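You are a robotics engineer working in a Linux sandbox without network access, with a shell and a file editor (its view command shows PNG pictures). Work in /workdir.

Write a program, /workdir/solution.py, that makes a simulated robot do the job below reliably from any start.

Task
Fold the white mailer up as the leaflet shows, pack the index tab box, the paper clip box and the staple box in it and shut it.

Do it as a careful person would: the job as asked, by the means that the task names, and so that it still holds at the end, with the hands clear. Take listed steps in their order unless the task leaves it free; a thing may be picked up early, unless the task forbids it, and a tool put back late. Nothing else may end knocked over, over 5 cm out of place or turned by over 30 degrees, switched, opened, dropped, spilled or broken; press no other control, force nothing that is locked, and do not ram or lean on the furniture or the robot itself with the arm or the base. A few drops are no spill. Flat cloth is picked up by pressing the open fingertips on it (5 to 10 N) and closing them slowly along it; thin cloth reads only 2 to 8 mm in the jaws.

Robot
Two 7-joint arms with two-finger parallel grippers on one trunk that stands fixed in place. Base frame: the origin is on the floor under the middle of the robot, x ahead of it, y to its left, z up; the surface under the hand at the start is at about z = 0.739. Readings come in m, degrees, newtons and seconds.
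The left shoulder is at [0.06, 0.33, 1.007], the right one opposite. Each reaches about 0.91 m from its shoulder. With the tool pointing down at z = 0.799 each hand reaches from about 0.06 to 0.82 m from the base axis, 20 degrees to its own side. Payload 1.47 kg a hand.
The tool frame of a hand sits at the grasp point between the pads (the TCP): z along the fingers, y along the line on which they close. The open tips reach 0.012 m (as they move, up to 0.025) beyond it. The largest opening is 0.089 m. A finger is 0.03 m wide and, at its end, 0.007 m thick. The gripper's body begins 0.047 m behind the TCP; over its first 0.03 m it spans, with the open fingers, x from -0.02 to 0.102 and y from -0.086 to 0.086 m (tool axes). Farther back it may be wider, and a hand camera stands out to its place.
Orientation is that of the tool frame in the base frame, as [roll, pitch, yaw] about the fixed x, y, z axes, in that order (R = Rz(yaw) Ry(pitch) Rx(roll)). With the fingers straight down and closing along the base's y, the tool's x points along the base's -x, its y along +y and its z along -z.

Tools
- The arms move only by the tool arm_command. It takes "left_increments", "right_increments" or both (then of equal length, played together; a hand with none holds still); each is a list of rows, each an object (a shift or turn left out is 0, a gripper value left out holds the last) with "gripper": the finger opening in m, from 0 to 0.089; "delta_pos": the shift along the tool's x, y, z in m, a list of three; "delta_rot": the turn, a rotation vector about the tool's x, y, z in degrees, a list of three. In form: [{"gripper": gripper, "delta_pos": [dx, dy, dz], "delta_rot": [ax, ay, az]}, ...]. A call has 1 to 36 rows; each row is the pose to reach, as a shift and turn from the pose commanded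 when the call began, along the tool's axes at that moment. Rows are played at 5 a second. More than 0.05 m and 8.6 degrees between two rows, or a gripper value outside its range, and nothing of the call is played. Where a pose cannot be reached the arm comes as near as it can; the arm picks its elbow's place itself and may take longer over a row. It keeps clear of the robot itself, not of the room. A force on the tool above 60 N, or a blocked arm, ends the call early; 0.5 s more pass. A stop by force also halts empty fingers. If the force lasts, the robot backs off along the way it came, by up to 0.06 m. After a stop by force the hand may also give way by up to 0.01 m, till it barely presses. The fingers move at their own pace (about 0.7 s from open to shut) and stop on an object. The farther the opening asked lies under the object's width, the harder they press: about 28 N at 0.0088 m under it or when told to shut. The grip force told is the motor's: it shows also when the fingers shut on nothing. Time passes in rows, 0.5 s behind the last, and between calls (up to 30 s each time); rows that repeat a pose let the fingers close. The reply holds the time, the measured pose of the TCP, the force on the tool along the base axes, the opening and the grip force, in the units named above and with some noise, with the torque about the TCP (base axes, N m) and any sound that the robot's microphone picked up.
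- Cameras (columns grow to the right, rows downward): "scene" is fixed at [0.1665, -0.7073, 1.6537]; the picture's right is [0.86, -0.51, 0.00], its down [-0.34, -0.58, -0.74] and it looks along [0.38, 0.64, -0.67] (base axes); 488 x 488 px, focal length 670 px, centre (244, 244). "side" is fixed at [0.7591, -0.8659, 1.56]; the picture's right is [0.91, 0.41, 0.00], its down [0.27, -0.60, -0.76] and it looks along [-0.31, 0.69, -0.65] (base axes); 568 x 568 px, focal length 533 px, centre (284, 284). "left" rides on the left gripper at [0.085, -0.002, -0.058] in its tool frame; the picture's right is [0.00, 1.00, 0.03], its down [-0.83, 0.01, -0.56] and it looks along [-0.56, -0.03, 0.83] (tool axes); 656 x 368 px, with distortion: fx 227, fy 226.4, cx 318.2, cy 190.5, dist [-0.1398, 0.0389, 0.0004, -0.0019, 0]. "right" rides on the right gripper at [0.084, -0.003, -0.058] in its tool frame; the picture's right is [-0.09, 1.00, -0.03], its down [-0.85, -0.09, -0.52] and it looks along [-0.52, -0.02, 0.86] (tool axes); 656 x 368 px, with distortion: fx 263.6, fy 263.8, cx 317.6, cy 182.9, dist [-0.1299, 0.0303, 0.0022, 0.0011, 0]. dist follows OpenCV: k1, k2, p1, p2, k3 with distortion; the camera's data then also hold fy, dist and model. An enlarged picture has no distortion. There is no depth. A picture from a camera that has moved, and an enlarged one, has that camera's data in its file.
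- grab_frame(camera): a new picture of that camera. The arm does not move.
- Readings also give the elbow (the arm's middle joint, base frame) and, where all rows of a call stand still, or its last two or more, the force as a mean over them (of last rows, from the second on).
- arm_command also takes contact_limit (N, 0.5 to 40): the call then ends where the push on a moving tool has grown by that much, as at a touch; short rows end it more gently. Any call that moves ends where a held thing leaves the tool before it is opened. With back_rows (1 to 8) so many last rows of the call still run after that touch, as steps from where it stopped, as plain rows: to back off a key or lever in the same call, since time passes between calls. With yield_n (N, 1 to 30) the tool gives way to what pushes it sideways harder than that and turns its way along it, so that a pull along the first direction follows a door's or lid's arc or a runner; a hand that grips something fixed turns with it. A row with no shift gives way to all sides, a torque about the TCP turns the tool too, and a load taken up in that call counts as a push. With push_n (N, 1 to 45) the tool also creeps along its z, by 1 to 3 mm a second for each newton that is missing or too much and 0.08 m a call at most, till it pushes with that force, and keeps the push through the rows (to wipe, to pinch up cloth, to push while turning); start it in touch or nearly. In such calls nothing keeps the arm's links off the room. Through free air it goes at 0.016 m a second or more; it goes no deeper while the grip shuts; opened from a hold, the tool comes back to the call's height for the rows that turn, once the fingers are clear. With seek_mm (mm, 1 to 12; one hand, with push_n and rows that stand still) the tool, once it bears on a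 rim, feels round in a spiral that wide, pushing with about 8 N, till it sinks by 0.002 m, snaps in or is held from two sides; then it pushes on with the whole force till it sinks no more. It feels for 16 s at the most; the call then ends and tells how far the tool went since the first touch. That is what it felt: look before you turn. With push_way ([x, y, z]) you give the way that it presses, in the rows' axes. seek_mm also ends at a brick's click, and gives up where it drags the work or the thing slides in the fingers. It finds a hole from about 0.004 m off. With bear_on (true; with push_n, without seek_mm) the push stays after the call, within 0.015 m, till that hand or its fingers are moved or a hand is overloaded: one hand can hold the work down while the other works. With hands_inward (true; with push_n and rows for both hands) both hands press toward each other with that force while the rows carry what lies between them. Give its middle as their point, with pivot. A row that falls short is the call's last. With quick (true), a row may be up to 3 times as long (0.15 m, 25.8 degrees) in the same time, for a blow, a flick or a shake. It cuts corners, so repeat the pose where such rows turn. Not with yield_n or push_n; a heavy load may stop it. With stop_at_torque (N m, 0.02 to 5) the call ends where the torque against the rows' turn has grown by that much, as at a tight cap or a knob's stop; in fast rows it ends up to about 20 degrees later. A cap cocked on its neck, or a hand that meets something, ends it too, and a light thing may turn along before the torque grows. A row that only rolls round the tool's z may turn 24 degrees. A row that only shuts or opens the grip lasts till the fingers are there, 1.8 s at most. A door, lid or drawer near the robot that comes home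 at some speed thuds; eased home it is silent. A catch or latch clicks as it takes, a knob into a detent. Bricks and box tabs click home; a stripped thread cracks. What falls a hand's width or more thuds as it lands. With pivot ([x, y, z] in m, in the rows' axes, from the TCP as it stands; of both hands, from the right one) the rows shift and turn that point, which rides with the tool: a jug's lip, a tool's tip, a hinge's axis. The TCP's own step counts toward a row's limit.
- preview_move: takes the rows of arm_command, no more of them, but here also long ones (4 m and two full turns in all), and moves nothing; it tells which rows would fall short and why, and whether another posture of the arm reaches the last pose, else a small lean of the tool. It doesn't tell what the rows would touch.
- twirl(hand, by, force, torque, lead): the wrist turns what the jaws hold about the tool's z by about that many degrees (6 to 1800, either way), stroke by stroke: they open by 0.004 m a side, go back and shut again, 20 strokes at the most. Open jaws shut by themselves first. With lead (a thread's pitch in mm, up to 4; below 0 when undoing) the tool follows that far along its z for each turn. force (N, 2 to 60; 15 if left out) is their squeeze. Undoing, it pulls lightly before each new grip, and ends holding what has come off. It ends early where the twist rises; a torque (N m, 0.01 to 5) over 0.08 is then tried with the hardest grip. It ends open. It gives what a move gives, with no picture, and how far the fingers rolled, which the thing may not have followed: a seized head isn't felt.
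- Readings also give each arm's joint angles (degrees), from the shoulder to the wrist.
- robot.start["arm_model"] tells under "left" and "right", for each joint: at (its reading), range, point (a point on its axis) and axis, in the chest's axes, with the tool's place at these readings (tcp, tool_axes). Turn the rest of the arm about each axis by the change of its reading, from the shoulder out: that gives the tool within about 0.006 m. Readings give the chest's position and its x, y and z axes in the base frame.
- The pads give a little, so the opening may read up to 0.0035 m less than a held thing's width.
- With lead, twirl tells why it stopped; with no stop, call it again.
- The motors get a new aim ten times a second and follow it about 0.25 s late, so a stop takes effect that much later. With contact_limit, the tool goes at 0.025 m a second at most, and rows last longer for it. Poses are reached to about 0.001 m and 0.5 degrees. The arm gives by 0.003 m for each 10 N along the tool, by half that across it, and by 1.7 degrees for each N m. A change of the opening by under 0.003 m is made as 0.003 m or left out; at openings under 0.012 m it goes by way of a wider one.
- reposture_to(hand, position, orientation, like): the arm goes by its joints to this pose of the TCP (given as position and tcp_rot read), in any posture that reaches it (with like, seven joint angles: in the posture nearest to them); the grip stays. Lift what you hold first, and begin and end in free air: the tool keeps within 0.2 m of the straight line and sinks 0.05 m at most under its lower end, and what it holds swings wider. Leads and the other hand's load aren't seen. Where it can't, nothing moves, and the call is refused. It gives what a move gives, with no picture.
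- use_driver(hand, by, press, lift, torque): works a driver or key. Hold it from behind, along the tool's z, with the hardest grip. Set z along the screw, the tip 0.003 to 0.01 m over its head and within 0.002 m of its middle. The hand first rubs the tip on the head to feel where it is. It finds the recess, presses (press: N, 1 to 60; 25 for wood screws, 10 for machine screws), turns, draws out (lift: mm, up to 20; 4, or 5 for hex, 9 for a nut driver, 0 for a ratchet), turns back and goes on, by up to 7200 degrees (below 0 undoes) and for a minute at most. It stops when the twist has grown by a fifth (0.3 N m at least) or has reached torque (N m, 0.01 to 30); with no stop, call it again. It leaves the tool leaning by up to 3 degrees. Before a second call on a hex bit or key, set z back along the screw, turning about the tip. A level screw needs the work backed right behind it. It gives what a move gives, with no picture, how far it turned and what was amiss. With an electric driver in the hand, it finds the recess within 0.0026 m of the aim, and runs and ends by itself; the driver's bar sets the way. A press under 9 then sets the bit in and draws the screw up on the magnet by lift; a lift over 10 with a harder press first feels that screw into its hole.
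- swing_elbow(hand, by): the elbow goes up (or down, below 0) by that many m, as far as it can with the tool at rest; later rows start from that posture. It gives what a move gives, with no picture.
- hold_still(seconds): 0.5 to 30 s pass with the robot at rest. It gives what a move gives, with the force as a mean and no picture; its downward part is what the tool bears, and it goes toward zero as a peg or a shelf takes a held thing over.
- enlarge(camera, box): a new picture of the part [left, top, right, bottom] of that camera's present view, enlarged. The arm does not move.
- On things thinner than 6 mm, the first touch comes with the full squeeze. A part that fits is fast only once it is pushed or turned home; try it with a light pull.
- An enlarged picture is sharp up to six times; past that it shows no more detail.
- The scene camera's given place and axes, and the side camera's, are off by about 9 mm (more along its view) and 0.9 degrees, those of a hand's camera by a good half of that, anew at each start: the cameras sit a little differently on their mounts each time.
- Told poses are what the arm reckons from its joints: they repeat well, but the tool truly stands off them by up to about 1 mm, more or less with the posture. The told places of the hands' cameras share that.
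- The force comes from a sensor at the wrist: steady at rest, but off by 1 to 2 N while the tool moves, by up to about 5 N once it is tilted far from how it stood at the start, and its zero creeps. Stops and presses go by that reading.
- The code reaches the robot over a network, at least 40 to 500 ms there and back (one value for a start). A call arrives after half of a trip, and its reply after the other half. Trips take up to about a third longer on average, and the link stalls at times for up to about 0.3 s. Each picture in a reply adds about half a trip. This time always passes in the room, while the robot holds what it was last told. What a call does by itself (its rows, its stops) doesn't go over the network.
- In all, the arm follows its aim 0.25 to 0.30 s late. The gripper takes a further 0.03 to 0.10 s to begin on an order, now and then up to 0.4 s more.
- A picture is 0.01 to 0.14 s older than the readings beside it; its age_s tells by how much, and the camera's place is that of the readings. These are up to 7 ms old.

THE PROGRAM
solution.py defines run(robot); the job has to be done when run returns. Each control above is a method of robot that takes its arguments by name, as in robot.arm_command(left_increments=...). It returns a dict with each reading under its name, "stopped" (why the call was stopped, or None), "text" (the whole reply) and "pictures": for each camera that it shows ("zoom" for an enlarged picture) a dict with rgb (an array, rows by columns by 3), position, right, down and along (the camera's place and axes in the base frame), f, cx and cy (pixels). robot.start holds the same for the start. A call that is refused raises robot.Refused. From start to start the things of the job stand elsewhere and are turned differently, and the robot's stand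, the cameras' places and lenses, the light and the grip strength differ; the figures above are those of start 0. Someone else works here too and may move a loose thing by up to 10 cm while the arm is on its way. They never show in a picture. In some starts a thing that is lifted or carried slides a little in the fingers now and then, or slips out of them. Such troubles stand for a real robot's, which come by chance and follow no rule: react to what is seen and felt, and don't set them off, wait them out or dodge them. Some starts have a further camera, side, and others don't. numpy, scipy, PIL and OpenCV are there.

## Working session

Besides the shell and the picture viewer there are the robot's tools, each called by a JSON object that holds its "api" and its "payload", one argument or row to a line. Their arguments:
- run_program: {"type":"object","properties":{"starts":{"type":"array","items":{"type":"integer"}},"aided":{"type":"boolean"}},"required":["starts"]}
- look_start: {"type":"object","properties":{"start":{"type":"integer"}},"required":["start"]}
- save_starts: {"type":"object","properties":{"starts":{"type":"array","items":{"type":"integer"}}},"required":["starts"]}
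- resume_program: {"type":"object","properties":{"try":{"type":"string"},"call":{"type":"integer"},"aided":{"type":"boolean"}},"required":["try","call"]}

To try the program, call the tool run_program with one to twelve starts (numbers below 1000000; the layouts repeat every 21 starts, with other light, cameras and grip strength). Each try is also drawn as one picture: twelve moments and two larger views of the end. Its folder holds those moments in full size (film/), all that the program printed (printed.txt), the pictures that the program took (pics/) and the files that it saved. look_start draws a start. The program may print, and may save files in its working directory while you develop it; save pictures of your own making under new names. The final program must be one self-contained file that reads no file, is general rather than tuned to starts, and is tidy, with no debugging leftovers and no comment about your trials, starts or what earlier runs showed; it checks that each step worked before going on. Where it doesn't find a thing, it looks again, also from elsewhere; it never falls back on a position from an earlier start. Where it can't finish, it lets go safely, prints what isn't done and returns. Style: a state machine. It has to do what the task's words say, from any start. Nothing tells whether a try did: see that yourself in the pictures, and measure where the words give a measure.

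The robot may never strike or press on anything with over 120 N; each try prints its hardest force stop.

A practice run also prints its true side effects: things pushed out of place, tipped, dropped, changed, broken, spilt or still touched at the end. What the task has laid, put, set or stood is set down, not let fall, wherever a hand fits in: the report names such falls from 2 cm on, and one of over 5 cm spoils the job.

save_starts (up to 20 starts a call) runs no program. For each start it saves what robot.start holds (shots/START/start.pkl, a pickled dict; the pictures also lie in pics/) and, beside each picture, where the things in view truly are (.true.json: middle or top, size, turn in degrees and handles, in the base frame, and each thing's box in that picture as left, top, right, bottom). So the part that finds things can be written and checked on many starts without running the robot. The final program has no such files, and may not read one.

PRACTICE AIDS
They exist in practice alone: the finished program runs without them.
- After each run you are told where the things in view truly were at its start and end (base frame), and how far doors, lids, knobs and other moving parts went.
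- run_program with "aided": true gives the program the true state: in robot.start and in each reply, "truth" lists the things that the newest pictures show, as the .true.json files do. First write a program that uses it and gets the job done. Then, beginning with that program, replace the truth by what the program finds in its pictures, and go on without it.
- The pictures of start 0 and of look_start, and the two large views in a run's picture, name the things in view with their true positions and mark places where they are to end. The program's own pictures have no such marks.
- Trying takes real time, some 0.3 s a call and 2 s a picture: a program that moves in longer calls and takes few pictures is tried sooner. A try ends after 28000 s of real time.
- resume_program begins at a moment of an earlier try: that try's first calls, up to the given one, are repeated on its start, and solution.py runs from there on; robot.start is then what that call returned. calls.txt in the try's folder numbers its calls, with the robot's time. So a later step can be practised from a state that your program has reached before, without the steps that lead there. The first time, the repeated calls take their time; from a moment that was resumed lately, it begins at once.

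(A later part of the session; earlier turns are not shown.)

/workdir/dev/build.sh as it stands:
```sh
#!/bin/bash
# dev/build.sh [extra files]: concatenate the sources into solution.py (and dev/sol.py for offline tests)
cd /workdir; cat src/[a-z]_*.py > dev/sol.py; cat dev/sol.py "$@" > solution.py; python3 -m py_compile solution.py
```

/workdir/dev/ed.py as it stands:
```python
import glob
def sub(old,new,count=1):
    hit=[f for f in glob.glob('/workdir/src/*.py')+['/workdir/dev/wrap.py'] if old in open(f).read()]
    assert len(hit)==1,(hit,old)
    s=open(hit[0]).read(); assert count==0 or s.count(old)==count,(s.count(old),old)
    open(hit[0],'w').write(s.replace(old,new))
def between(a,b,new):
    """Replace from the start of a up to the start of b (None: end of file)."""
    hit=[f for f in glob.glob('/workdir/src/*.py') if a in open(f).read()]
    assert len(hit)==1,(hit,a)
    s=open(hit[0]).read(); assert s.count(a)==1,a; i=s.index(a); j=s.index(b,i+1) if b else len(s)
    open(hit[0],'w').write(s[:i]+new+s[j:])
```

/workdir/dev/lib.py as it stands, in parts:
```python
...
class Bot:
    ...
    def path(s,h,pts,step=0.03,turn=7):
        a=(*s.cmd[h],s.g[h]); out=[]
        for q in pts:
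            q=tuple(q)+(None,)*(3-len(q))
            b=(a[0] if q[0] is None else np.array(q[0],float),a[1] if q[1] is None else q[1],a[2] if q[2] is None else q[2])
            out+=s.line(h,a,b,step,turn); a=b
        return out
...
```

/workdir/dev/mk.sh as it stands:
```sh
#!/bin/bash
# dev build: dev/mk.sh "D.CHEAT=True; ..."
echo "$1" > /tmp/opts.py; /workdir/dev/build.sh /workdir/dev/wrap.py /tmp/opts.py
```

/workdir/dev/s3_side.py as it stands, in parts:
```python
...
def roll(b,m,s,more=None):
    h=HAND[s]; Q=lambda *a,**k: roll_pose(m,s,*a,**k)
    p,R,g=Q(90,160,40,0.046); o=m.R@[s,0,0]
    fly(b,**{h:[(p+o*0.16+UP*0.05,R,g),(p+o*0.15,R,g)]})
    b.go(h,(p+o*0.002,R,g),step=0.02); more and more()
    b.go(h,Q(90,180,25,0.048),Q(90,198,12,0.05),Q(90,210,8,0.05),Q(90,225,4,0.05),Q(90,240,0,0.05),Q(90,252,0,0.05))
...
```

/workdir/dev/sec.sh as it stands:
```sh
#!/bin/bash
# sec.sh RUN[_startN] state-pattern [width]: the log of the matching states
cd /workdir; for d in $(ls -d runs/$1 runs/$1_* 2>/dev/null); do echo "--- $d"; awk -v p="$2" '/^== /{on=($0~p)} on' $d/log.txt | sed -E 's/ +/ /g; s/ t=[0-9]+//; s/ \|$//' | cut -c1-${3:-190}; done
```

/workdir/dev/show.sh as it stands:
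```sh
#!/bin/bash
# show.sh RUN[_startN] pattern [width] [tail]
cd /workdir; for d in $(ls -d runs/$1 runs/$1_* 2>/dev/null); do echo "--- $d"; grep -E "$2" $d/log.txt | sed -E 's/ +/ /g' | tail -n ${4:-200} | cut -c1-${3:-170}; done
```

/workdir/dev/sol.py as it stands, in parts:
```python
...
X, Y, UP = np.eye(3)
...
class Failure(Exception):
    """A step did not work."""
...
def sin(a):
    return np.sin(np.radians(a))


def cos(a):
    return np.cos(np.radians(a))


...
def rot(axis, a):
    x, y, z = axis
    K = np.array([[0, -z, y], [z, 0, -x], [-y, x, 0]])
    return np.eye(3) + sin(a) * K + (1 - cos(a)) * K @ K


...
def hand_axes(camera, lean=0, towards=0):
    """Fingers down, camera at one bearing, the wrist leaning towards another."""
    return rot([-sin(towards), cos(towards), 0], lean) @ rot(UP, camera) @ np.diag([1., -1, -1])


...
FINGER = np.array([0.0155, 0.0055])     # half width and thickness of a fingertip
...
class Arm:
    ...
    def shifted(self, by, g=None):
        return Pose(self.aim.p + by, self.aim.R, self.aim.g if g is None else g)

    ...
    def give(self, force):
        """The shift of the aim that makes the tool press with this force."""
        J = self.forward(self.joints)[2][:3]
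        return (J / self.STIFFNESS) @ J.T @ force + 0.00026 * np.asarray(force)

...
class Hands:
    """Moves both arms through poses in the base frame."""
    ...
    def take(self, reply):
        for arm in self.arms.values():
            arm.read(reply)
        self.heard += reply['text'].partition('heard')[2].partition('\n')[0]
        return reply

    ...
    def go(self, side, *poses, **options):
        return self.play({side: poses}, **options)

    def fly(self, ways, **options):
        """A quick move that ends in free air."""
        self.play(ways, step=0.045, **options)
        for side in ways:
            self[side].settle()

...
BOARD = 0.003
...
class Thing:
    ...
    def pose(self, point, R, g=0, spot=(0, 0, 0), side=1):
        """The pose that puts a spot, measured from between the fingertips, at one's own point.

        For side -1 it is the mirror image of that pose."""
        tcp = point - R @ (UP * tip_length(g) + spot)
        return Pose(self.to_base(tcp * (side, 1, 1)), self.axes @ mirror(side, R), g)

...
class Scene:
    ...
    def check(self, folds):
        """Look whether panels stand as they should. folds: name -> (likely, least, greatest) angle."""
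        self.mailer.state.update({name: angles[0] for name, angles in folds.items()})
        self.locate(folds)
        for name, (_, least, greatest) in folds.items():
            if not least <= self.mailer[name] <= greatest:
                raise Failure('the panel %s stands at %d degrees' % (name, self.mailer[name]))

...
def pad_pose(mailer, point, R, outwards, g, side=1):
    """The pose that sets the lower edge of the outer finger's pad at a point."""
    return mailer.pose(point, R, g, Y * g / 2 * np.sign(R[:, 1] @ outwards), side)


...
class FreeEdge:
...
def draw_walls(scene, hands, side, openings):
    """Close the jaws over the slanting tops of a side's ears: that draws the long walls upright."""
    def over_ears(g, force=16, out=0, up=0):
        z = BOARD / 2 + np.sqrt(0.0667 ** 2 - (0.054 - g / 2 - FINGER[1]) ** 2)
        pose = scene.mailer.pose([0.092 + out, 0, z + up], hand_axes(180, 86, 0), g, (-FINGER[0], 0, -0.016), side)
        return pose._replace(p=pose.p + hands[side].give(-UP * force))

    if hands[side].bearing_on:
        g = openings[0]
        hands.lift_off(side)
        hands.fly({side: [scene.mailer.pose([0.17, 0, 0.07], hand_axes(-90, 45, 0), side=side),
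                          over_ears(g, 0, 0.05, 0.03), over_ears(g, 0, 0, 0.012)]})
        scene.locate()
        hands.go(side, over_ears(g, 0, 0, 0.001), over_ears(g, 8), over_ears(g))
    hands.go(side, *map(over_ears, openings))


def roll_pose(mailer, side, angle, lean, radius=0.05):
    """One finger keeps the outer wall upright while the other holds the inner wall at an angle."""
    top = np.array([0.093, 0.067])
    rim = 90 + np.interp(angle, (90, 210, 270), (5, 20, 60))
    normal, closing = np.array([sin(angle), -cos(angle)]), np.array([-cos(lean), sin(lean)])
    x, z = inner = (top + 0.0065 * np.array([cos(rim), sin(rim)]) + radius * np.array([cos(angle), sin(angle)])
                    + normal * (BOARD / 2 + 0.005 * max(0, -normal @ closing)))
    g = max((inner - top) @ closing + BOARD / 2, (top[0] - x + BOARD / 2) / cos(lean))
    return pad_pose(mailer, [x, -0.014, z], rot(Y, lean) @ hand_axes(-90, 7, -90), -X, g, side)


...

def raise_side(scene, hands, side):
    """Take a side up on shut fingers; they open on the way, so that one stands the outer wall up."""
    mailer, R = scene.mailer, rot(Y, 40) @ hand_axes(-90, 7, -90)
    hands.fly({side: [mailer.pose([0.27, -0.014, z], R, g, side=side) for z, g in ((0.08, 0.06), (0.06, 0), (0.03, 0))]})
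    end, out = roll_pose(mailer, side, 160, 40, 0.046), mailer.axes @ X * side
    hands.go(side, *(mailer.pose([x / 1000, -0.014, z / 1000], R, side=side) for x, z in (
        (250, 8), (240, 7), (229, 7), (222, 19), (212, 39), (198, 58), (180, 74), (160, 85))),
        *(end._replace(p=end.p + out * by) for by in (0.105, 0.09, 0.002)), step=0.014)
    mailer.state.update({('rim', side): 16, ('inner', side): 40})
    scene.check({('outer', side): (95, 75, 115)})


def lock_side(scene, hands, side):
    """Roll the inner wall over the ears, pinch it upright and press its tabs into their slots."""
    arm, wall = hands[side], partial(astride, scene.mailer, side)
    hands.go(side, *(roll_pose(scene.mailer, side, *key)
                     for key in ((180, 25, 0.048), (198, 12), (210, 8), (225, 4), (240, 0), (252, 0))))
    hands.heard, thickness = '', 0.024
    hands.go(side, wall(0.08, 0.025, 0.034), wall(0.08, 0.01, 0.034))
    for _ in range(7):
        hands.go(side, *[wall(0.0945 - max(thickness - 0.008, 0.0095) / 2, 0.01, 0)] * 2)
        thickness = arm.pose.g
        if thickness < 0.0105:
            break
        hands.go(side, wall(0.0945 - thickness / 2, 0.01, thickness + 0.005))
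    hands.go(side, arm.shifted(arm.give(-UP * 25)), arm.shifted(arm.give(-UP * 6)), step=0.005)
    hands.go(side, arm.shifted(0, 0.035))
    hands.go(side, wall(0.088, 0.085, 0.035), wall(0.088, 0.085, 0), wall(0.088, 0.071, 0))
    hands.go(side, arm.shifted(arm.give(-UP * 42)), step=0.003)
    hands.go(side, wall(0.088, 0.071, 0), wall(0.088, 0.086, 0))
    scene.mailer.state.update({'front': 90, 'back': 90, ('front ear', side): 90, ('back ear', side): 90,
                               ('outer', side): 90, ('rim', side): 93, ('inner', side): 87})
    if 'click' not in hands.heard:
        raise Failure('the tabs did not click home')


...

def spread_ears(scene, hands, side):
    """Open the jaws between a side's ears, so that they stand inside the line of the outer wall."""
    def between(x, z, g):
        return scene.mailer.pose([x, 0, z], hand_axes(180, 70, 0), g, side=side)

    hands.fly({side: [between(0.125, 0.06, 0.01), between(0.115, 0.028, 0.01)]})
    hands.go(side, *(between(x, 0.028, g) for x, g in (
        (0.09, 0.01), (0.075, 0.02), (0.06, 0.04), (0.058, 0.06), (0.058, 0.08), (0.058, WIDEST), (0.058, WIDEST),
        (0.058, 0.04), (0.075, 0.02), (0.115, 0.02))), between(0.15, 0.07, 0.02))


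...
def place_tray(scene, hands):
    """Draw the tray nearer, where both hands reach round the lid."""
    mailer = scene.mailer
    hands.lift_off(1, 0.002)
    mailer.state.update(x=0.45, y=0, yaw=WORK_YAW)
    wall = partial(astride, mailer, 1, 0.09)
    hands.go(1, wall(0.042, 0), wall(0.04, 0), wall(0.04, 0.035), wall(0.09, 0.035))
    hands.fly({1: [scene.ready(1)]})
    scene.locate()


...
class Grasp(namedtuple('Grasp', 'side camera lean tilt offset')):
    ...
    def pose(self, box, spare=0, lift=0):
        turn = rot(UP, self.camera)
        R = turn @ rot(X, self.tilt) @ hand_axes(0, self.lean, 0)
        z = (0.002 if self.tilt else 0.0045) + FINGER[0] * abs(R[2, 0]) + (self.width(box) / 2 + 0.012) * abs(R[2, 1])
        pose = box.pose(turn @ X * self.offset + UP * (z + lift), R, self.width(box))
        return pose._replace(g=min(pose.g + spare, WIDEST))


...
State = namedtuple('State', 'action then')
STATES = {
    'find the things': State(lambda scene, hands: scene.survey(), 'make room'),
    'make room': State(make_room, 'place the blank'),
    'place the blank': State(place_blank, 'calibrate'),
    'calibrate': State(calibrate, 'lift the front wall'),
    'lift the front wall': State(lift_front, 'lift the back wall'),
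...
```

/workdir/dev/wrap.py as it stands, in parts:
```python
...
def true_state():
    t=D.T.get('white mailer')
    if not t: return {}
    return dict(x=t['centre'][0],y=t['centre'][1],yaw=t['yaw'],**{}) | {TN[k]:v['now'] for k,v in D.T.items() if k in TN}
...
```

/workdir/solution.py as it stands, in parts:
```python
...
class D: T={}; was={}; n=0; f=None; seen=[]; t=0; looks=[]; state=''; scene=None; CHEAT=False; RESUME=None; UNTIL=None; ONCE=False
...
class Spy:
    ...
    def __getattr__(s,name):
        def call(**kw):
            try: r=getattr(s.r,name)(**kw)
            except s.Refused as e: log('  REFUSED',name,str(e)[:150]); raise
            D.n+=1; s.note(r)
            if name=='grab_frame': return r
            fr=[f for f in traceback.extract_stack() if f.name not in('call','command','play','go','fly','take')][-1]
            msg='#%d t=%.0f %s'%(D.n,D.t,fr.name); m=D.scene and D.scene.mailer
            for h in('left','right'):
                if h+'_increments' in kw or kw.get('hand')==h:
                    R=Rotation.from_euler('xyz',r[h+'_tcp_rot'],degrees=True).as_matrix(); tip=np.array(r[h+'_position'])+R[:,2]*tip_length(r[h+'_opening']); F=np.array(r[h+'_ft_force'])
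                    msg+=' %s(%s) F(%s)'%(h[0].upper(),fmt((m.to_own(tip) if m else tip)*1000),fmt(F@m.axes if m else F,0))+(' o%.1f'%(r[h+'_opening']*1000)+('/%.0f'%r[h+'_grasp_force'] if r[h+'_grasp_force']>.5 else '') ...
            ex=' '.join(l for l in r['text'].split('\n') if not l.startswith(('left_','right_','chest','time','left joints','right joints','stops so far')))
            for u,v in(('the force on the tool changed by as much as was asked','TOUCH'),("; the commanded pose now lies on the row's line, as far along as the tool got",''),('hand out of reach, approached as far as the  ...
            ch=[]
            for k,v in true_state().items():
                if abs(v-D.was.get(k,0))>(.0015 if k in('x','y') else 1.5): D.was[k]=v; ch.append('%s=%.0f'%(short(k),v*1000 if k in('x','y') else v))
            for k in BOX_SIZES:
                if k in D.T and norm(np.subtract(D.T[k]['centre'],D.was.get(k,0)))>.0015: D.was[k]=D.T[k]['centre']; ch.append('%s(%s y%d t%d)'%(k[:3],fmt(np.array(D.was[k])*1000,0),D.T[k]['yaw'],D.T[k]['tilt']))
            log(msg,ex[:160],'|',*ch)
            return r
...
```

```bash
cd /workdir && dev/sec.sh 068_start12 'make room' 150 | tail -11; dev/sec.sh 068_start9 'lock the first' 150 | tail -19 | head -14; dev/sec.sh 068_start1 'lock the first' 150 | grep -A9 'raise_side L(7';  dev/sec.sh 068_start1 'lock the other' 150 | grep -A6 'raise_side R(-7'; dev/show.sh 068 '^== (calib|lift the front)'
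```

```text
#19 hover_over R(319.1 353.2 68.2) F(0 0 -0) o74.9
 box4 index True 0.94 878 -279 737 err(-0.2 -1.7) -0.2 size -0.8 -0.6 1.0
#21 pick_up R(319.7 352.0 38.4) F(-0 0 0) o74.9
#22 pick_up R(320.0 352.3 16.5) F(0 0 0) o74.9
#23 pick_up R(319.4 354.6 12.4) F(0 0 0) o54.7
#24 pick_up R(319.5 354.7 12.3) F(0 0 -0) o54.1
#25 pick_up R(319.6 354.6 12.2) F(0 -0 -0) o53.6/1
#26 pick_up R(319.7 354.7 12.2) F(0 -0 0) o52.8/3
#27 pick_up R(319.1 354.2 46.9) F(0 0 -1) o52.8/3 | ind(878 -278 778 y-166 t0)
#28 park R(365.9 252.0 46.7) F(-0 0 -0) o51.5 stopped in row 5 (right hand): the held thing left the tool | ind(820 -302 743 y-167 t0)
!! FAILURE make room : it slipped out of the fingers
#208 draw_walls R(-73.6 -0.4 76.8) F(-1 -2 10) o52.4 | be-=96 back=76 fe-=88 front=77
#209 raise_side L(269.3 -14.1 29.6) F(-0 0 0)
#210 raise_side L(73.9 -14.5 71.4) F(2 -0 1) o59.6 | be+=105 fe+=106 o+=94 r+=10 i+=54
 look27 0.73 err(-0.6 0.2 -0.1) r+=20/10 i+=42/54
 check o+=95 err(-0.6 0.2 -0.1) 
#213 draw_walls R(-74.5 -0.5 68.9) F(-2 -1 10) o20.5 | w+=-1 be+=95 fe+=94 o+=90 r+=12 i+=56
#214 lock_side L(81.5 -17.3 33.3) F(2 2 12) o24.4/3 | yaw=86 be+=92 front=91 fe+=92 r+=16 i+=138
#215 lock_side L(77.9 -13.2 12.9) F(-1 0 4) o34.5
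#216 lock_side L(84.4 -13.3 12.0) F(-2 -1 4) o18.4/21 | r+=39 i+=130
#217 lock_side L(84.1 -12.1 9.5) F(-2 2 -1) o23.2/1 | be+=90 fe+=90 i+=128
#218 lock_side L(88.3 -11.5 8.8) F(-3 2 0) o11.5/21 | r+=51 i+=126
#219 lock_side L(88.6 -12.6 9.5) F(-1 0 -0) o17.3/1 | i+=122
#220 lock_side L(89.8 -11.9 9.3) F(1 0 0) o9.2/20 | r+=57
#221 lock_side L(89.8 -11.9 9.0) F(2 1 4) o9.2/21 | i+=121
#227 raise_side L(74.8 -14.1 74.8) F(2 -1 1) o60.1 | be+=109 i+=41 r+=16 o+=96 fe+=116
 LOOK29 FAILED
 look29 0.38 err(1.2 -0.2 0.1) front=67/76 back=55/72 fe+=90/116 be+=91/109 w-=-6/0
 check o+=95 err(1.2 -0.2 0.1) w-=-6/0
#230 draw_walls R(-76.1 0.4 69.0) F(1 -0 14) o20.9 | fe-=88 be-=94 be+=94 i+=44 r+=21 o+=91 fe+=104
#231 lock_side L(81.9 -13.4 28.4) F(-1 0 2) o22.9/1 | y=-7 yaw=84 front=90 be+=90 i+=73 r+=90 fe+=91
#232 lock_side L(80.6 -12.0 13.7) F(-1 1 1) o34.3 | i+=70 o+=89
#233 lock_side L(88.5 -12.5 14.1) F(2 1 4) o9.2/28 | i+=110 r+=70
#234 lock_side L(88.5 -12.5 14.1) F(3 2 8) o9.2/28
#235 lock_side L(88.5 -12.3 14.7) F(-0 0 0) o35.2 | i+=108 r+=71
#265 raise_side R(-73.7 -14.1 72.1) F(-0 1 3) o59.6/1 | i-=58 r-=11 o-=90
 look33 0.77 err(0.4 -0.7 -0.1) fe-=83/93 r-=29/11 i-=41/58
 check o-=89 err(0.4 -0.7 -0.1) 
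#268 lock_side R(-83.1 -16.6 29.7) F(-0 -0 -0) o23.1/3 stopped in row 8 (right hand): the held thing left the tool | i-=135 r-=22 fe-=90 be-=90
#269 lock_side R(-82.8 -16.9 29.1) F(-1 1 6) o23.1/3 | y=-3
#270 lock_side R(-80.2 -12.5 9.9) F(1 0 -0) o34.1/1 | r-=18
#271 lock_side R(-88.6 -12.5 9.6) F(-3 -0 0) o9.2/28 | i-=122 r-=57
--- runs/068_start1
== calibrate call 73 t=126 -3.2 0.9 7.2 -0.2 -0.0 -0.1 0.5 -0.1 0.0 | -3.4 1.1 -5.9 0.9 -0.0 -0.5 -0.5 0.0 0.0 |
== lift the front wall call 107 t=175 -3.3 1.3 4.5 -0.4 -0.0 -0.2 0.2 -0.4 -3.7 | -2.2 -0.6 -5.7 0.6 -0.2 -0.3 -0.2 0.3 -0.5 |
--- runs/068_start12
--- runs/068_start9
== calibrate call 54 t=102 0.3 6.1 3.5 -0.3 0.1 0.4 -0.2 0.4 0.0 | -1.6 0.4 1.6 0.3 -0.4 0.0 0.2 -0.4 0.0 |
== lift the front wall call 88 t=146 1.0 7.2 4.0 -0.2 0.1 0.5 0.1 0.8 -0.2 | -0.3 0.3 1.8 0.3 -0.6 0.2 -0.2 -0.7 -0.5 |
```

```bash
cd /workdir
cat > /tmp/e.py <<'EOF'
from ed import *
between("def raise_side(scene","def lock_side",'''def round_hinge(mailer, side, z, angle, radius, lean=40, g=0):
    """The inner fingertip at a place about the side's lower or upper hinge, which is at height z."""
    point = [0.093 + radius * cos(angle), -0.014, z + radius * sin(angle)]
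    return pad_pose(mailer, point, rot(Y, lean) @ hand_axes(-90, 7, -90), -X, g, side)


def raise_side(scene, hands, side):
    """Take a side up on shut fingers. They keep near its edge, so that only the lowest crease yields."""
    at = partial(round_hinge, scene.mailer, side, 0)
    hands.fly({side: [at(30, 0.17, g=hands[side].aim.g), at(19, 0.187), at(10, 0.18)]})
    hands.go(side, at(3, 0.157), at(2.8, 0.147), at(3, 0.136), at(8.5, 0.1305), at(19, 0.127), at(29, 0.125),
             *(at(angle, 0.122) for angle in range(40, 101, 12)), at(89, 0.091), step=0.014)
    scene.mailer.state.update({('rim', side): 5, ('inner', side): 22})
    scene.check({('outer', side): (88, 65, 115)})


''')
sub("""    hands.go(side, *(roll_pose(scene.mailer, side, *key)
                     for key in ((180, 25, 0.048), (198, 12), (210, 8), (225, 4), (240, 0), (252, 0))))
""","""    at = partial(round_hinge, scene.mailer, side, 0.067)
    # only a push close to it folds the first of the two creases on top
    hands.go(side, *(at(angle, 0.02 + angle * 0.00004) for angle in range(100, 181, 16)), at(180, 0.028))
    hands.go(side, at(160, 0.04, 26), *(at(152, 0.05, 12, g) for g in (0, 0.013, 0.023, 0.033, 0.043, 0.053, 0.063, 0.073)),
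             at(165, 0.052, 25, 0.073))
    hands.go(side, *(roll_pose(scene.mailer, side, *key)
                     for key in ((180, 25, 0.048), (198, 12), (210, 8), (225, 4), (240, 0), (252, 0))))
""")
sub("""    hands.go(side, *map(over_ears, openings))
""","""    hands.go(side, *map(over_ears, openings))
    scene.mailer.state.update(dict.fromkeys(('front', 'back'), np.interp(openings[-1], (0.022, 0.054), (90, 76))))
""")
sub("tip=np.array(r[h+'_position'])+R","tip=np.array(r[h+'_position'])+(D.scene.hands[1 if h=='left' else -1].errors[6:] if D.scene else 0)+R")
EOF
PYTHONPATH=dev python3 /tmp/e.py; dev/build.sh; cp dev/sol.py solution.py; cat >> solution.py <<'EOF'
def run(robot):
    H=Hands(robot); a=H[-1]
    for i in range(4):
        H.take(robot.hold_still(seconds=2)); print(a.pose.g,a.squeeze,a.force[2],end='; ')
    for d in (-.04,.04,-.04,.04):
        r=H.take(robot.arm_command(right_increments=[dict(delta_pos=(X*d*k/2@a.pose.R).tolist()) for k in (1,2)])); print(a.pose.g,a.squeeze,r['stopped'],end='; ')
EOF
```

```text
(no output)
```

{"api": "resume_program", "payload": {
  "try": "068_start12",
  "call": 27
}}

```text
start 12: the program ran to its end; ended at 68 s after 8 calls; force stops 0; side effects: kit cards is still touched; picture: runs/069_start12/film.png
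truly, at the start (base frame, m): white mailer middle [0.513, 0.039, 0.737], turned -90.0 degrees; index tab box middle [0.878, -0.277, 0.743], turned -166.0 degrees; white mailer inside top [0.517, 0.039, 0.739], turned -90.0 degrees; paper clip box middle [0.651, -0.209, 0.744], turned 108.0 degrees; staple box middle [0.388, 0.296, 0.744], turned -135.0 degrees; white mailer left front ear middle [0.428, 0.153, 0.737], turned to -0.0 degrees (shut 90.0, open 0.0); white mailer left outer wall middle [0.513, 0.165, 0.737], turned to -0.0 degrees (shut 90.0, open 0.0); white mailer left wall top middle [0.513, 0.201, 0.737], turned to 0.0 degrees (shut 90.0, open 0.0); white mailer front wall middle [0.427, 0.039, 0.737], turned to 0.0 degrees (shut 90.0, open 0.0); white mailer left inner wall middle [0.513, 0.236, 0.737], turned to 0.0 degrees (shut 90.0, open 0.0); white mailer right inner wall middle [0.513, -0.158, 0.737], turned to 0.0 degrees (shut 90.0, open 0.0); white mailer left back ear middle [0.598, 0.152, 0.737], turned to 0.0 degrees (shut 90.0, open 0.0); white mailer right wall top middle [0.513, -0.123, 0.737], turned to 0.0 degrees (shut 90.0, open 0.0); white mailer back wall middle [0.599, 0.039, 0.737], turned to -0.0 degrees (shut 90.0, open 0.0); white mailer right front ear middle [0.428, -0.075, 0.737], turned to -0.0 degrees (shut 90.0, open 0.0); white mailer right outer wall middle [0.513, -0.087, 0.737], turned to -0.0 degrees (shut 90.0, open 0.0)
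truly, at the end (base frame, m): white mailer middle [0.513, 0.039, 0.737], turned -90.0 degrees; index tab box middle [0.878, -0.278, 0.777], turned -166.0 degrees; white mailer inside top [0.517, 0.039, 0.739], turned -90.0 degrees; paper clip box middle [0.651, -0.209, 0.744], turned 108.0 degrees; staple box middle [0.388, 0.296, 0.744], turned -135.0 degrees; white mailer right lid wing middle [0.684, -0.067, 0.737], turned to 0.0 degrees (shut 90.0, open 0.0); white mailer right back ear middle [0.598, -0.075, 0.737], turned to 0.0 degrees (shut 90.0, open 0.0); white mailer tuck flap middle [0.765, 0.039, 0.737], turned to -0.0 degrees (shut 90.0, open 0.0); white mailer left inner wall middle [0.513, 0.236, 0.737], turned to 0.0 degrees (shut 90.0, open 0.0); white mailer left wall top middle [0.513, 0.201, 0.737], turned to 0.0 degrees (shut 90.0, open 0.0); white mailer lid middle [0.684, 0.039, 0.737], turned to -0.0 degrees (shut 90.0, open 0.0); white mailer right inner wall middle [0.513, -0.158, 0.737], turned to 0.0 degrees (shut 90.0, open 0.0); white mailer left front ear middle [0.428, 0.153, 0.737], turned to -0.0 degrees (shut 90.0, open 0.0); window monitor middle [1.187, -0.09, 0.86], turned 93.0 degrees; white mailer right wall top middle [0.513, -0.123, 0.737], turned to 0.0 degrees (shut 90.0, open 0.0); white mailer left outer wall middle [0.513, 0.165, 0.737], turned to -0.0 degrees (shut 90.0, open 0.0)
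truly, parts that move: white mailer left front ear turns from 90 (shut) to 0 (open) degrees: -0 at the start, -0 to -0 on the way, -0 at the end; white mailer left outer wall turns from 90 (shut) to 0 (open) degrees: -0 at the start, -0 to -0 on the way, -0 at the end; white mailer left wall top turns from 90 (shut) to 0 (open) degrees: 0 at the start, 0 to 0 on the way, 0 at the end; white mailer front wall turns from 90 (shut) to 0 (open) degrees: 0 at the start, 0 to 0 on the way, 0 at the end; white mailer left inner wall turns from 90 (shut) to 0 (open) degrees: 0 at the start, 0 to 0 on the way, 0 at the end; white mailer right inner wall turns from 90 (shut) to 0 (open) degrees: 0 at the start, 0 to 0 on the way, 0 at the end; white mailer left back ear turns from 90 (shut) to 0 (open) degrees: 0 at the start, 0 to 0 on the way, 0 at the end; white mailer right wall top turns from 90 (shut) to 0 (open) degrees: 0 at the start, 0 to 0 on the way, 0 at the end
0.0528 3.5 -0.4; 0.0528 3.4 -0.7; 0.0528 3.6 -0.4; 0.0528 3.1 -0.6; 0.0528 3.2 None; 0.0528 3.9 None; 0.0528 3.2 None; 0.0528 3.2 None;
```

```bash
cd /workdir; grep -c round_hinge src/f_fold.py; dev/mk.sh "D.CHEAT=True; D.ONCE=True; D.RESUME=('068_start9','lock the first side')"
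```

```text
3
```

{"api": "resume_program", "payload": {
  "try": "068_start9",
  "call": 183,
  "aided": true
}}

```text
start 9: the program ran to its end; ended at 380 s after 41 calls; force stops 0; side effects: starter box left front ear is still touched; starter box right side is still touched; starter box right inner is still touched; picture: runs/070_start9/film.png
truly, at the start (base frame, m): white mailer middle [0.578, -0.143, 0.743], turned 47.0 degrees; index tab box middle [0.784, -0.352, 0.749], turned -36.0 degrees; white mailer inside top [0.575, -0.141, 0.744], turned 47.0 degrees; paper clip box middle [0.814, -0.194, 0.75], turned 1.0 degrees; staple box middle [0.688, 0.257, 0.749], turned 69.0 degrees; white mailer right lid wing middle [0.525, 0.051, 0.743], turned to 0.0 degrees (shut 90.0, open 0.0); white mailer tuck flap middle [0.394, 0.03, 0.743], turned to -0.0 degrees (shut 90.0, open 0.0); white mailer lid middle [0.453, -0.026, 0.743], turned to -0.0 degrees (shut 90.0, open 0.0); white mailer left wall top middle [0.467, -0.261, 0.743], turned to 0.0 degrees (shut 90.0, open 0.0); white mailer left outer wall middle [0.492, -0.235, 0.743], turned to -0.0 degrees (shut 90.0, open 0.0); white mailer right back ear middle [0.594, -0.002, 0.743], turned to 0.0 degrees (shut 90.0, open 0.0); white mailer left inner wall middle [0.443, -0.287, 0.743], turned to 0.0 degrees (shut 90.0, open 0.0); white mailer left back ear middle [0.438, -0.168, 0.743], turned to 0.0 degrees (shut 90.0, open 0.0); white mailer back wall middle [0.515, -0.084, 0.743], turned to -0.0 degrees (shut 90.0, open 0.0); white mailer left front ear middle [0.562, -0.285, 0.743], turned to -0.0 degrees (shut 90.0, open 0.0); white mailer left lid wing middle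 [0.38, -0.103, 0.743], turned to 0.0 degrees (shut 90.0, open 0.0)
truly, at the end (base frame, m): white mailer middle [0.575, -0.018, 0.763], turned 87.0 degrees; index tab box middle [0.784, -0.352, 0.749], turned -36.0 degrees; white mailer inside top [0.571, -0.019, 0.765], turned 87.0 degrees; paper clip box middle [0.691, -0.44, 0.75], turned -19.0 degrees; staple box middle [0.688, 0.257, 0.749], turned 69.0 degrees; white mailer right wall top middle [0.579, 0.056, 0.848], turned to 45.2 degrees (shut 90.0, open 0.0); white mailer right inner wall middle [0.579, 0.054, 0.818], turned to 124.9 degrees (shut 90.0, open 0.0); white mailer right front ear middle [0.613, 0.061, 0.814], turned to 89.8 degrees (shut 90.0, open 0.0); white mailer right outer wall middle [0.58, 0.066, 0.815], turned to 90.3 degrees (shut 90.0, open 0.0); white mailer left front ear middle [0.603, -0.12, 0.776], turned to 77.3 degrees (shut 90.0, open 0.0); white mailer left back ear middle [0.537, -0.115, 0.776], turned to 79.7 degrees (shut 90.0, open 0.0); white mailer right back ear middle [0.548, 0.064, 0.814], turned to 89.9 degrees (shut 90.0, open 0.0); white mailer left outer wall middle [0.568, -0.142, 0.744], turned to 11.2 degrees (shut 90.0, open 0.0); white mailer left lid wing middle [0.508, -0.143, 0.857], turned to 0.0 degrees (shut 90.0, open 0.0); white mailer left wall top middle [0.566, -0.178, 0.743], turned to 0.9 degrees (shut 90.0, open 0.0); white mailer right lid wing middle [0.52, 0.064, 0.901], turned to -1.5 degrees (shut 90.0, open 0.0)
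truly, parts that move: white mailer right lid wing turns from 90 (shut) to 0 (open) degrees: 0 at the start, -1.9 to 3.1 on the way, -1.5 at the end; white mailer tuck flap turns from 90 (shut) to 0 (open) degrees: -0 at the start, -0 to -0 on the way, 0 at the end; white mailer lid turns from 90 (shut) to 0 (open) degrees: -0 at the start, -0 to 15.6 on the way, 2.5 at the end; white mailer left wall top turns from 90 (shut) to 0 (open) degrees: 0 at the start, 0 to 0.9 on the way, 0.9 at the end; white mailer left outer wall turns from 90 (shut) to 0 (open) degrees: -0 at the start, -0.1 to 11.2 on the way, 11.2 at the end; white mailer right back ear turns from 90 (shut) to 0 (open) degrees: 0 at the start, -19.4 to 172 on the way, 89.9 at the end; white mailer left inner wall turns from 90 (shut) to 0 (open) degrees: 0 at the start, 0 to 0 on the way, -0 at the end; white mailer left back ear turns from 90 (shut) to 0 (open) degrees: 0 at the start, -19.4 to 171.7 on the way, 79.7 at the end
```

```bash
cd /workdir && dev/show.sh 070 '^(==|!!|  [a-zA-Z])|(raise|lock)_side.*\| .' 140
```

```text
--- runs/070_start9
== lock the first side call 183 t=310
 look0 0.81 err(0.1 0.0 -0.4) w-=-5/0
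 look1 0.83 err(-0.0 0.2 -0.2) w-=-7/0
 check i+=20 err(-0.0 0.2 -0.2) w-=-7/0
 look2 0.85 err(0.5 -0.1 -0.2) w-=-6/0
#209 t=346 raise_side L(270.9 -14.1 31.0) F(-0 -0 0) | lid=2
#210 t=352 raise_side L(94.2 -14.1 91.3) F(0 0 1) | i+=25 r+=5 o+=86
 look3 0.78 err(-1.1 1.1 0.4) w-=5/0
 check o+=86 err(-1.1 1.1 0.4) w-=5/0
#214 t=358 lock_side L(64.1 -15.3 71.6) F(1 0 6) | i+=35 r+=64 o+=90
#215 t=362 lock_side L(75.5 -13.9 65.4) F(0 -1 1) o72.9 | i+=31 r+=52 o+=88
#216 t=364 lock_side L(82.5 -13.7 25.4) F(-0 -1 1) o23.7/1 stopped in row 7 (left hand): the held thing left the tool | fe-=88 be-=96 i+=91 
#218 t=367 lock_side L(80.1 -11.9 9.5) F(-2 0 -0) o34.5/1 | i+=90
#219 t=369 lock_side L(87.8 -13.1 9.6) F(1 1 0) o9.7/20 | y=-33 i+=111 r+=69 front=86 o+=90
#220 t=371 lock_side L(87.4 -12.4 8.7) F(0 -1 4) o9.2/20 | fe-=90
#221 t=372 lock_side L(88.0 -10.7 6.0) F(-2 1 -0) o35.7 | be-=98 i+=103 r+=65
#222 t=375 lock_side L(90.5 -13.1 70.6) F(2 -0 0) o11.3/19 | x=575 y=-23 o-=8 fe-=80 be-=82 i+=122 r+=53
#223 t=378 lock_side L(92.8 -6.2 46.3) F(1 -2 4) o9.7/16 | x=571 y=-28 yaw=89 o-=1 be-=84 i+=119 r+=60
#224 t=380 lock_side L(88.9 -13.0 85.6) F(1 -1 0) o12.4/20 | x=575 y=-18 yaw=87 o-=11 fe-=77 be-=80 i+=125 r+=45
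!! FAILURE lock the first side : the tabs did not click home
== time 380 real 109 cpu 4
```

```bash
cd /workdir
cat > /tmp/x.py <<'EOF'
D.RESUME=('070_start9','lock the first side')
def exp(scene,hands):
    m=scene.mailer; m.state.update(true_state()); side=1; arm=hands[1]
    for a in hands.arms.values(): a.aim=a.pose
    def wall(y,z,g,lean): return m.pose([0.0945-g/2+.0005 if g else .0898,y,z],hand_axes(-90,lean,-90),g)
    hands.go(1,arm.shifted(0,.018))
    hands.go(1,wall(-.012,.012,.018,7),wall(.015,.022,.018,30),step=.01)
    for z in (.02,.018,.016,.014,.012,.01,.007,.004):
        hands.go(1,wall(.015,z,.018,30))
        if arm.force[2]>12: break
    hands.go(1,*[wall(.015,z,0,30)]*2)
    hands.go(1,arm.shifted(arm.give(-UP*12)),step=.003)
    hands.go(1,arm.shifted(arm.give(-UP*12)),step=.003)
    hands.go(1,arm.shifted(arm.give(arm.force)),step=.003)
    hands.go(1,arm.shifted(0,.03))
    raise KeyboardInterrupt
STATES['lock the first side']=State(exp,None)
EOF
dev/build.sh dev/wrap.py /tmp/x.py; tail -2 runs/070_start9/calls.txt
```

```text
223 377.8 s arm_command
224 380.2 s arm_command
```

{"api": "resume_program", "payload": {
  "try": "070_start9",
  "call": 219,
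  "aided": true
}}

```text
start 9: the program ran to its end; ended at 388 s after 15 calls; force stops 0; side effects: starter box front is still touched; starter box left front ear is still touched; picture: runs/071_start9/film.png
truly, at the start (base frame, m): white mailer middle [0.578, -0.143, 0.743], turned 47.0 degrees; index tab box middle [0.784, -0.352, 0.749], turned -36.0 degrees; white mailer inside top [0.575, -0.141, 0.744], turned 47.0 degrees; paper clip box middle [0.814, -0.194, 0.75], turned 1.0 degrees; staple box middle [0.688, 0.257, 0.749], turned 69.0 degrees; white mailer right lid wing middle [0.525, 0.051, 0.743], turned to 0.0 degrees (shut 90.0, open 0.0); white mailer tuck flap middle [0.394, 0.03, 0.743], turned to -0.0 degrees (shut 90.0, open 0.0); white mailer lid middle [0.453, -0.026, 0.743], turned to -0.0 degrees (shut 90.0, open 0.0); white mailer left wall top middle [0.467, -0.261, 0.743], turned to 0.0 degrees (shut 90.0, open 0.0); white mailer left outer wall middle [0.492, -0.235, 0.743], turned to -0.0 degrees (shut 90.0, open 0.0); white mailer right back ear middle [0.594, -0.002, 0.743], turned to 0.0 degrees (shut 90.0, open 0.0); white mailer left inner wall middle [0.443, -0.287, 0.743], turned to 0.0 degrees (shut 90.0, open 0.0); white mailer left back ear middle [0.438, -0.168, 0.743], turned to 0.0 degrees (shut 90.0, open 0.0); white mailer back wall middle [0.515, -0.084, 0.743], turned to -0.0 degrees (shut 90.0, open 0.0); white mailer left front ear middle [0.562, -0.285, 0.743], turned to -0.0 degrees (shut 90.0, open 0.0); white mailer left lid wing middle [0.38, -0.103, 0.743], turned to 0.0 degrees (shut 90.0, open 0.0)
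truly, at the end (base frame, m): white mailer middle [0.569, -0.035, 0.743], turned 91.0 degrees; index tab box middle [0.784, -0.352, 0.749], turned -36.0 degrees; white mailer inside top [0.565, -0.035, 0.744], turned 91.0 degrees; paper clip box middle [0.691, -0.44, 0.75], turned -19.0 degrees; staple box middle [0.688, 0.257, 0.749], turned 69.0 degrees; white mailer right front ear middle [0.6, 0.056, 0.776], turned to 89.5 degrees (shut 90.0, open 0.0); white mailer right inner wall middle [0.567, 0.052, 0.778], turned to 107.9 degrees (shut 90.0, open 0.0); white mailer right outer wall middle [0.567, 0.059, 0.775], turned to 89.9 degrees (shut 90.0, open 0.0); white mailer right wall top middle [0.567, 0.056, 0.809], turned to 71.2 degrees (shut 90.0, open 0.0); white mailer left back ear middle [0.54, -0.125, 0.774], turned to 91.2 degrees (shut 90.0, open 0.0); white mailer left front ear middle [0.604, -0.124, 0.776], turned to 89.1 degrees (shut 90.0, open 0.0); white mailer right back ear middle [0.537, 0.055, 0.774], turned to 89.5 degrees (shut 90.0, open 0.0); white mailer left lid wing middle [0.517, -0.142, 0.86], turned to 0.0 degrees (shut 90.0, open 0.0); white mailer left outer wall middle [0.571, -0.161, 0.743], turned to 0.5 degrees (shut 90.0, open 0.0); white mailer front wall middle [0.626, -0.033, 0.775], turned to 84.7 degrees (shut 90.0, open 0.0); white mailer right lid wing middle [0.512, 0.07, 0.86], turned to -1.4 degrees (shut 90.0, open 0.0)
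truly, parts that move: white mailer right lid wing turns from 90 (shut) to 0 (open) degrees: 0 at the start, -1.9 to 1.4 on the way, -1.4 at the end; white mailer tuck flap turns from 90 (shut) to 0 (open) degrees: -0 at the start, -0 to -0 on the way, -0 at the end; white mailer lid turns from 90 (shut) to 0 (open) degrees: -0 at the start, -0 to 2.5 on the way, 2.5 at the end; white mailer left wall top turns from 90 (shut) to 0 (open) degrees: 0 at the start, 0 to 0.4 on the way, 0.4 at the end; white mailer left outer wall turns from 90 (shut) to 0 (open) degrees: -0 at the start, -0.1 to 1.5 on the way, 0.5 at the end; white mailer right back ear turns from 90 (shut) to 0 (open) degrees: 0 at the start, 0 to 90.1 on the way, 89.5 at the end; white mailer left inner wall turns from 90 (shut) to 0 (open) degrees: 0 at the start, 0 to 0 on the way, -0 at the end; white mailer left back ear turns from 90 (shut) to 0 (open) degrees: 0 at the start, 0 to 98.1 on the way, 91.2 at the end
```

```bash
cd /workdir && dev/show.sh 071 '.' 140
```

```text
--- runs/071_start9
== lock the first side call 183 t=369
#184 t=370 exp L(90.1 -9.9 9.7) F(-1 1 1) o18.9 | x=578 y=-33 yaw=86 o+=90 i+=107 fe+=90 r+=68 be+=90 fe-=90 be-=97 front=86 ind(784 -352 74
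#185 t=372 exp L(86.4 15.5 21.8) F(0 0 -0) o18.9/1 | x=567 yaw=93 i+=109 r+=63
#186 t=373 exp L(86.7 15.4 19.7) F(1 -0 0) o18.9/1 |
#187 t=374 exp L(86.2 14.8 17.9) F(1 -0 0) o19.1/2 |
#188 t=375 exp L(86.1 14.7 16.8) F(1 0 2) o18.9/2 |
#189 t=376 exp L(86.1 14.5 16.2) F(1 2 5) o19.1/2 |
#190 t=377 exp L(86.0 13.5 15.6) F(3 3 7) o19.1/2 | y=-35 i+=108
#191 t=378 exp L(85.8 13.1 15.3) F(2 3 9) o19.1/2 |
#192 t=379 exp L(85.3 11.9 14.3) F(4 4 12) o19.6/2 | be-=93
#193 t=380 exp L(84.9 10.5 13.7) F(4 6 16) o19.6/3 | x=569 front=85
#194 t=381 exp L(88.7 10.3 13.1) F(2 2 16) o12.4/21 | i+=116
#195 t=383 exp L(88.7 10.1 12.9) F(3 5 28) o11.5/20 | i+=113 r+=67
#196 t=384 exp L(88.7 9.9 12.8) F(4 5 36) o11.5/21 | yaw=91 i+=110 r+=70
#197 t=386 exp L(88.8 9.8 13.0) F(-2 -5 4) o11.5/20 | i+=108 r+=73
#198 t=388 exp L(88.4 9.0 13.2) F(-1 -0 1) o29.9 |
== time 388 real 38 cpu 1
```

```bash
cd /workdir
cat > /tmp/e.py <<'EOF'
from ed import *
between("def roll_pose(","def spread_ears",'''def at_side(mailer, side, x, z, g, outwards=0, forwards=30):
    """The pose that puts the lower corner of the inner finger's pad at a point, with two leans."""
    R = rot(Y, outwards) @ hand_axes(-90, forwards, -90)
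    return mailer.pose([x, 0, z], R, g, (FINGER[0], g / 2, 0), side)


def round_hinge(mailer, side, z, angle, radius, lean=40, g=0):
    """The fingertip at a place about the side's lower or upper hinge, which is at height z."""
    return at_side(mailer, side, 0.093 + radius * cos(angle), z + radius * sin(angle), g, lean, min(10 + angle / 3, 30))


def roll_pose(mailer, side, angle, lean, radius=0.05):
    """One finger keeps the outer wall upright while the other holds the inner wall at an angle."""
    top = np.array([0.093, 0.067])
    rim = 90 + np.interp(angle, (90, 210, 270), (5, 20, 60))
    normal, closing = np.array([sin(angle), -cos(angle)]), np.array([-cos(lean), sin(lean)])
    x, z = inner = (top + 0.0065 * np.array([cos(rim), sin(rim)]) + radius * np.array([cos(angle), sin(angle)])
                    + normal * (BOARD / 2 + 0.005 * max(0, -normal @ closing)))
    g = max((inner - top) @ closing + BOARD / 2, (top[0] - x + BOARD / 2) / cos(lean))
    return at_side(mailer, side, x, z, g, lean)


def astride(mailer, side, z, g):
    """The jaws across a finished side wall."""
    return mailer.pose([0.09, -0.012, z], hand_axes(-90, 7, -90), g, side=side)


def raise_side(scene, hands, side):
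    """Take a side up on shut fingers. They keep near its edge, so that only the lowest crease yields."""
    at = partial(round_hinge, scene.mailer, side, 0)
    hands.fly({side: [at(30, 0.17, g=hands[side].aim.g), at(19, 0.187), at(10, 0.18)]})
    hands.go(side, at(2.4, 0.157), at(2.2, 0.147), at(2.4, 0.135), at(8, 0.1295), at(19, 0.126), at(29, 0.124),
             *(at(angle, 0.121) for angle in range(40, 101, 12)), at(89, 0.09), step=0.014)
    scene.mailer.state.update({('rim', side): 5, ('inner', side): 22})
    scene.check({('outer', side): (88, 65, 115)})


def lock_side(scene, hands, side):
    """Roll the inner wall over the ears, pinch it upright and press its tabs into their slots."""
    mailer, arm = scene.mailer, hands[side]
    at = partial(round_hinge, mailer, side, 0.067)

    def jaws(thickness, g, palm=0):
        pose = at_side(mailer, side, 0.0945 - thickness / 2 - g / 2, 0.007 if palm else 0.012, g)
        return pose._replace(p=pose.p + arm.give(-UP * palm))

    # only a push close to it folds the first of the two creases on top
    hands.go(side, *(at(angle, 0.019 + angle * 0.00004) for angle in range(100, 181, 16)), at(180, 0.028))
    hands.go(side, at(160, 0.04, 26), *(at(152, 0.05, 12, g) for g in np.linspace(0, 0.073, 7)), at(165, 0.052, 25, 0.073))
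    hands.go(side, *(roll_pose(mailer, side, *key)
                     for key in ((180, 25, 0.048), (198, 12), (210, 8), (225, 4), (240, 0), (252, 0))))
    hands.heard, thickness = '', 0.024
    hands.go(side, at_side(mailer, side, 0.063, 0.025, 0.034), jaws(0.029, 0.034))
    for _ in range(7):
        hands.go(side, *[jaws(max(thickness - 0.008, 0.0095), 0)] * 2)
        thickness = arm.pose.g
        hands.go(side, jaws(thickness, thickness + 0.004))
        if thickness < 0.0105:
            break
    hands.go(side, jaws(0.0095, 0.0135, 15), step=0.004)
    hands.go(side, *[jaws(0.0095, 0, 15)] * 2)
    hands.go(side, jaws(0.0095, 0.0135, 15), jaws(0.0095, 0.0135, 38), step=0.004)
    hands.go(side, jaws(0.0095, 0.0135), jaws(0.0095, 0.05), step=0.008)
    hands.go(side, at_side(mailer, side, 0.065, 0.085, 0.05))
    mailer.state.update({'front': 90, 'back': 90, ('front ear', side): 90, ('back ear', side): 90,
                         ('outer', side): 90, ('rim', side): 93, ('inner', side): 87})
    if 'click' not in hands.heard:
        raise Failure('the tabs did not click home')


def grip_wall(scene, hands, side, force):
    wall = partial(astride, scene.mailer, side)
    hands.go(side, wall(0.09, 0.035), wall(0.04, 0.035), wall(0.04, 0), wall(0.04, 0))
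    hands.go(side, hands[side].shifted(hands[side].give(-UP * force)), step=0.005)


''')
sub("wall = partial(astride, mailer, 1, 0.09)","wall = partial(astride, mailer, 1)")
EOF
PYTHONPATH=dev python3 /tmp/e.py; dev/mk.sh "D.CHEAT=True; D.ONCE=True; D.RESUME=('068_start9','lock the first side')"; python3 -c "
import sys; sys.path.insert(0,'dev')
from sol import *
print(hand_axes(-90,30,-90).round(2))"
```

```text
[[ 0.   -1.   -0.  ]
 [-0.87 -0.    0.5 ]
 [-0.5  -0.   -0.87]]
```

{"api": "resume_program", "payload": {
  "try": "068_start9",
  "call": 183,
  "aided": true
}}

```text
start 9: the program ran to its end; ended at 374 s after 41 calls; force stops 0; side effects: starter box left front ear is still touched; starter box left back ear is still touched; picture: runs/072_start9/film.png
truly, at the start (base frame, m): white mailer middle [0.578, -0.143, 0.743], turned 47.0 degrees; index tab box middle [0.784, -0.352, 0.749], turned -36.0 degrees; white mailer inside top [0.575, -0.141, 0.744], turned 47.0 degrees; paper clip box middle [0.814, -0.194, 0.75], turned 1.0 degrees; staple box middle [0.688, 0.257, 0.749], turned 69.0 degrees; white mailer right lid wing middle [0.525, 0.051, 0.743], turned to 0.0 degrees (shut 90.0, open 0.0); white mailer tuck flap middle [0.394, 0.03, 0.743], turned to -0.0 degrees (shut 90.0, open 0.0); white mailer lid middle [0.453, -0.026, 0.743], turned to -0.0 degrees (shut 90.0, open 0.0); white mailer left wall top middle [0.467, -0.261, 0.743], turned to 0.0 degrees (shut 90.0, open 0.0); white mailer left outer wall middle [0.492, -0.235, 0.743], turned to -0.0 degrees (shut 90.0, open 0.0); white mailer right back ear middle [0.594, -0.002, 0.743], turned to 0.0 degrees (shut 90.0, open 0.0); white mailer left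 inner wall middle [0.443, -0.287, 0.743], turned to 0.0 degrees (shut 90.0, open 0.0); white mailer left back ear middle [0.438, -0.168, 0.743], turned to 0.0 degrees (shut 90.0, open 0.0); white mailer back wall middle [0.515, -0.084, 0.743], turned to -0.0 degrees (shut 90.0, open 0.0); white mailer left front ear middle [0.562, -0.285, 0.743], turned to -0.0 degrees (shut 90.0, open 0.0); white mailer left lid wing middle [0.38, -0.103, 0.743], turned to 0.0 degrees (shut 90.0, open 0.0)
truly, at the end (base frame, m): white mailer middle [0.578, -0.03, 0.743], turned 87.0 degrees; index tab box middle [0.784, -0.352, 0.749], turned -36.0 degrees; white mailer inside top [0.574, -0.03, 0.744], turned 87.0 degrees; paper clip box middle [0.691, -0.44, 0.75], turned -19.0 degrees; staple box middle [0.688, 0.257, 0.749], turned 69.0 degrees; white mailer right inner wall middle [0.584, 0.075, 0.814], turned to 62.9 degrees (shut 90.0, open 0.0); white mailer left front ear middle [0.602, -0.123, 0.773], turned to 86.7 degrees (shut 90.0, open 0.0); white mailer left back ear middle [0.544, -0.116, 0.773], turned to 94.2 degrees (shut 90.0, open 0.0); white mailer right lid wing middle [0.534, 0.079, 0.86], turned to -1.5 degrees (shut 90.0, open 0.0); white mailer left lid wing middle [0.522, -0.133, 0.86], turned to 0.0 degrees (shut 90.0, open 0.0); white mailer right wall top middle [0.585, 0.104, 0.797], turned to 39.5 degrees (shut 90.0, open 0.0); white mailer left outer wall middle [0.57, -0.156, 0.743], turned to 0.7 degrees (shut 90.0, open 0.0); white mailer right back ear middle [0.554, 0.062, 0.773], turned to 88.9 degrees (shut 90.0, open 0.0); white mailer right front ear middle [0.612, 0.058, 0.773], turned to 89.2 degrees (shut 90.0, open 0.0); white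 mailer right outer wall middle [0.584, 0.084, 0.768], turned to 51.3 degrees (shut 90.0, open 0.0); white mailer left wall top middle [0.568, -0.192, 0.743], turned to 0.4 degrees (shut 90.0, open 0.0)
truly, parts that move: white mailer right lid wing turns from 90 (shut) to 0 (open) degrees: 0 at the start, -2.1 to 1.4 on the way, -1.5 at the end; white mailer tuck flap turns from 90 (shut) to 0 (open) degrees: -0 at the start, -0 to -0 on the way, -0 at the end; white mailer lid turns from 90 (shut) to 0 (open) degrees: -0 at the start, -0 to 2.5 on the way, 0.5 at the end; white mailer left wall top turns from 90 (shut) to 0 (open) degrees: 0 at the start, 0 to 0.4 on the way, 0.4 at the end; white mailer left outer wall turns from 90 (shut) to 0 (open) degrees: -0 at the start, -0 to 0.8 on the way, 0.7 at the end; white mailer right back ear turns from 90 (shut) to 0 (open) degrees: 0 at the start, 0 to 90.1 on the way, 88.9 at the end; white mailer left inner wall turns from 90 (shut) to 0 (open) degrees: 0 at the start, 0 to 0 on the way, -0 at the end; white mailer left back ear turns from 90 (shut) to 0 (open) degrees: 0 at the start, 0 to 95.2 on the way, 94.2 at the end
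```

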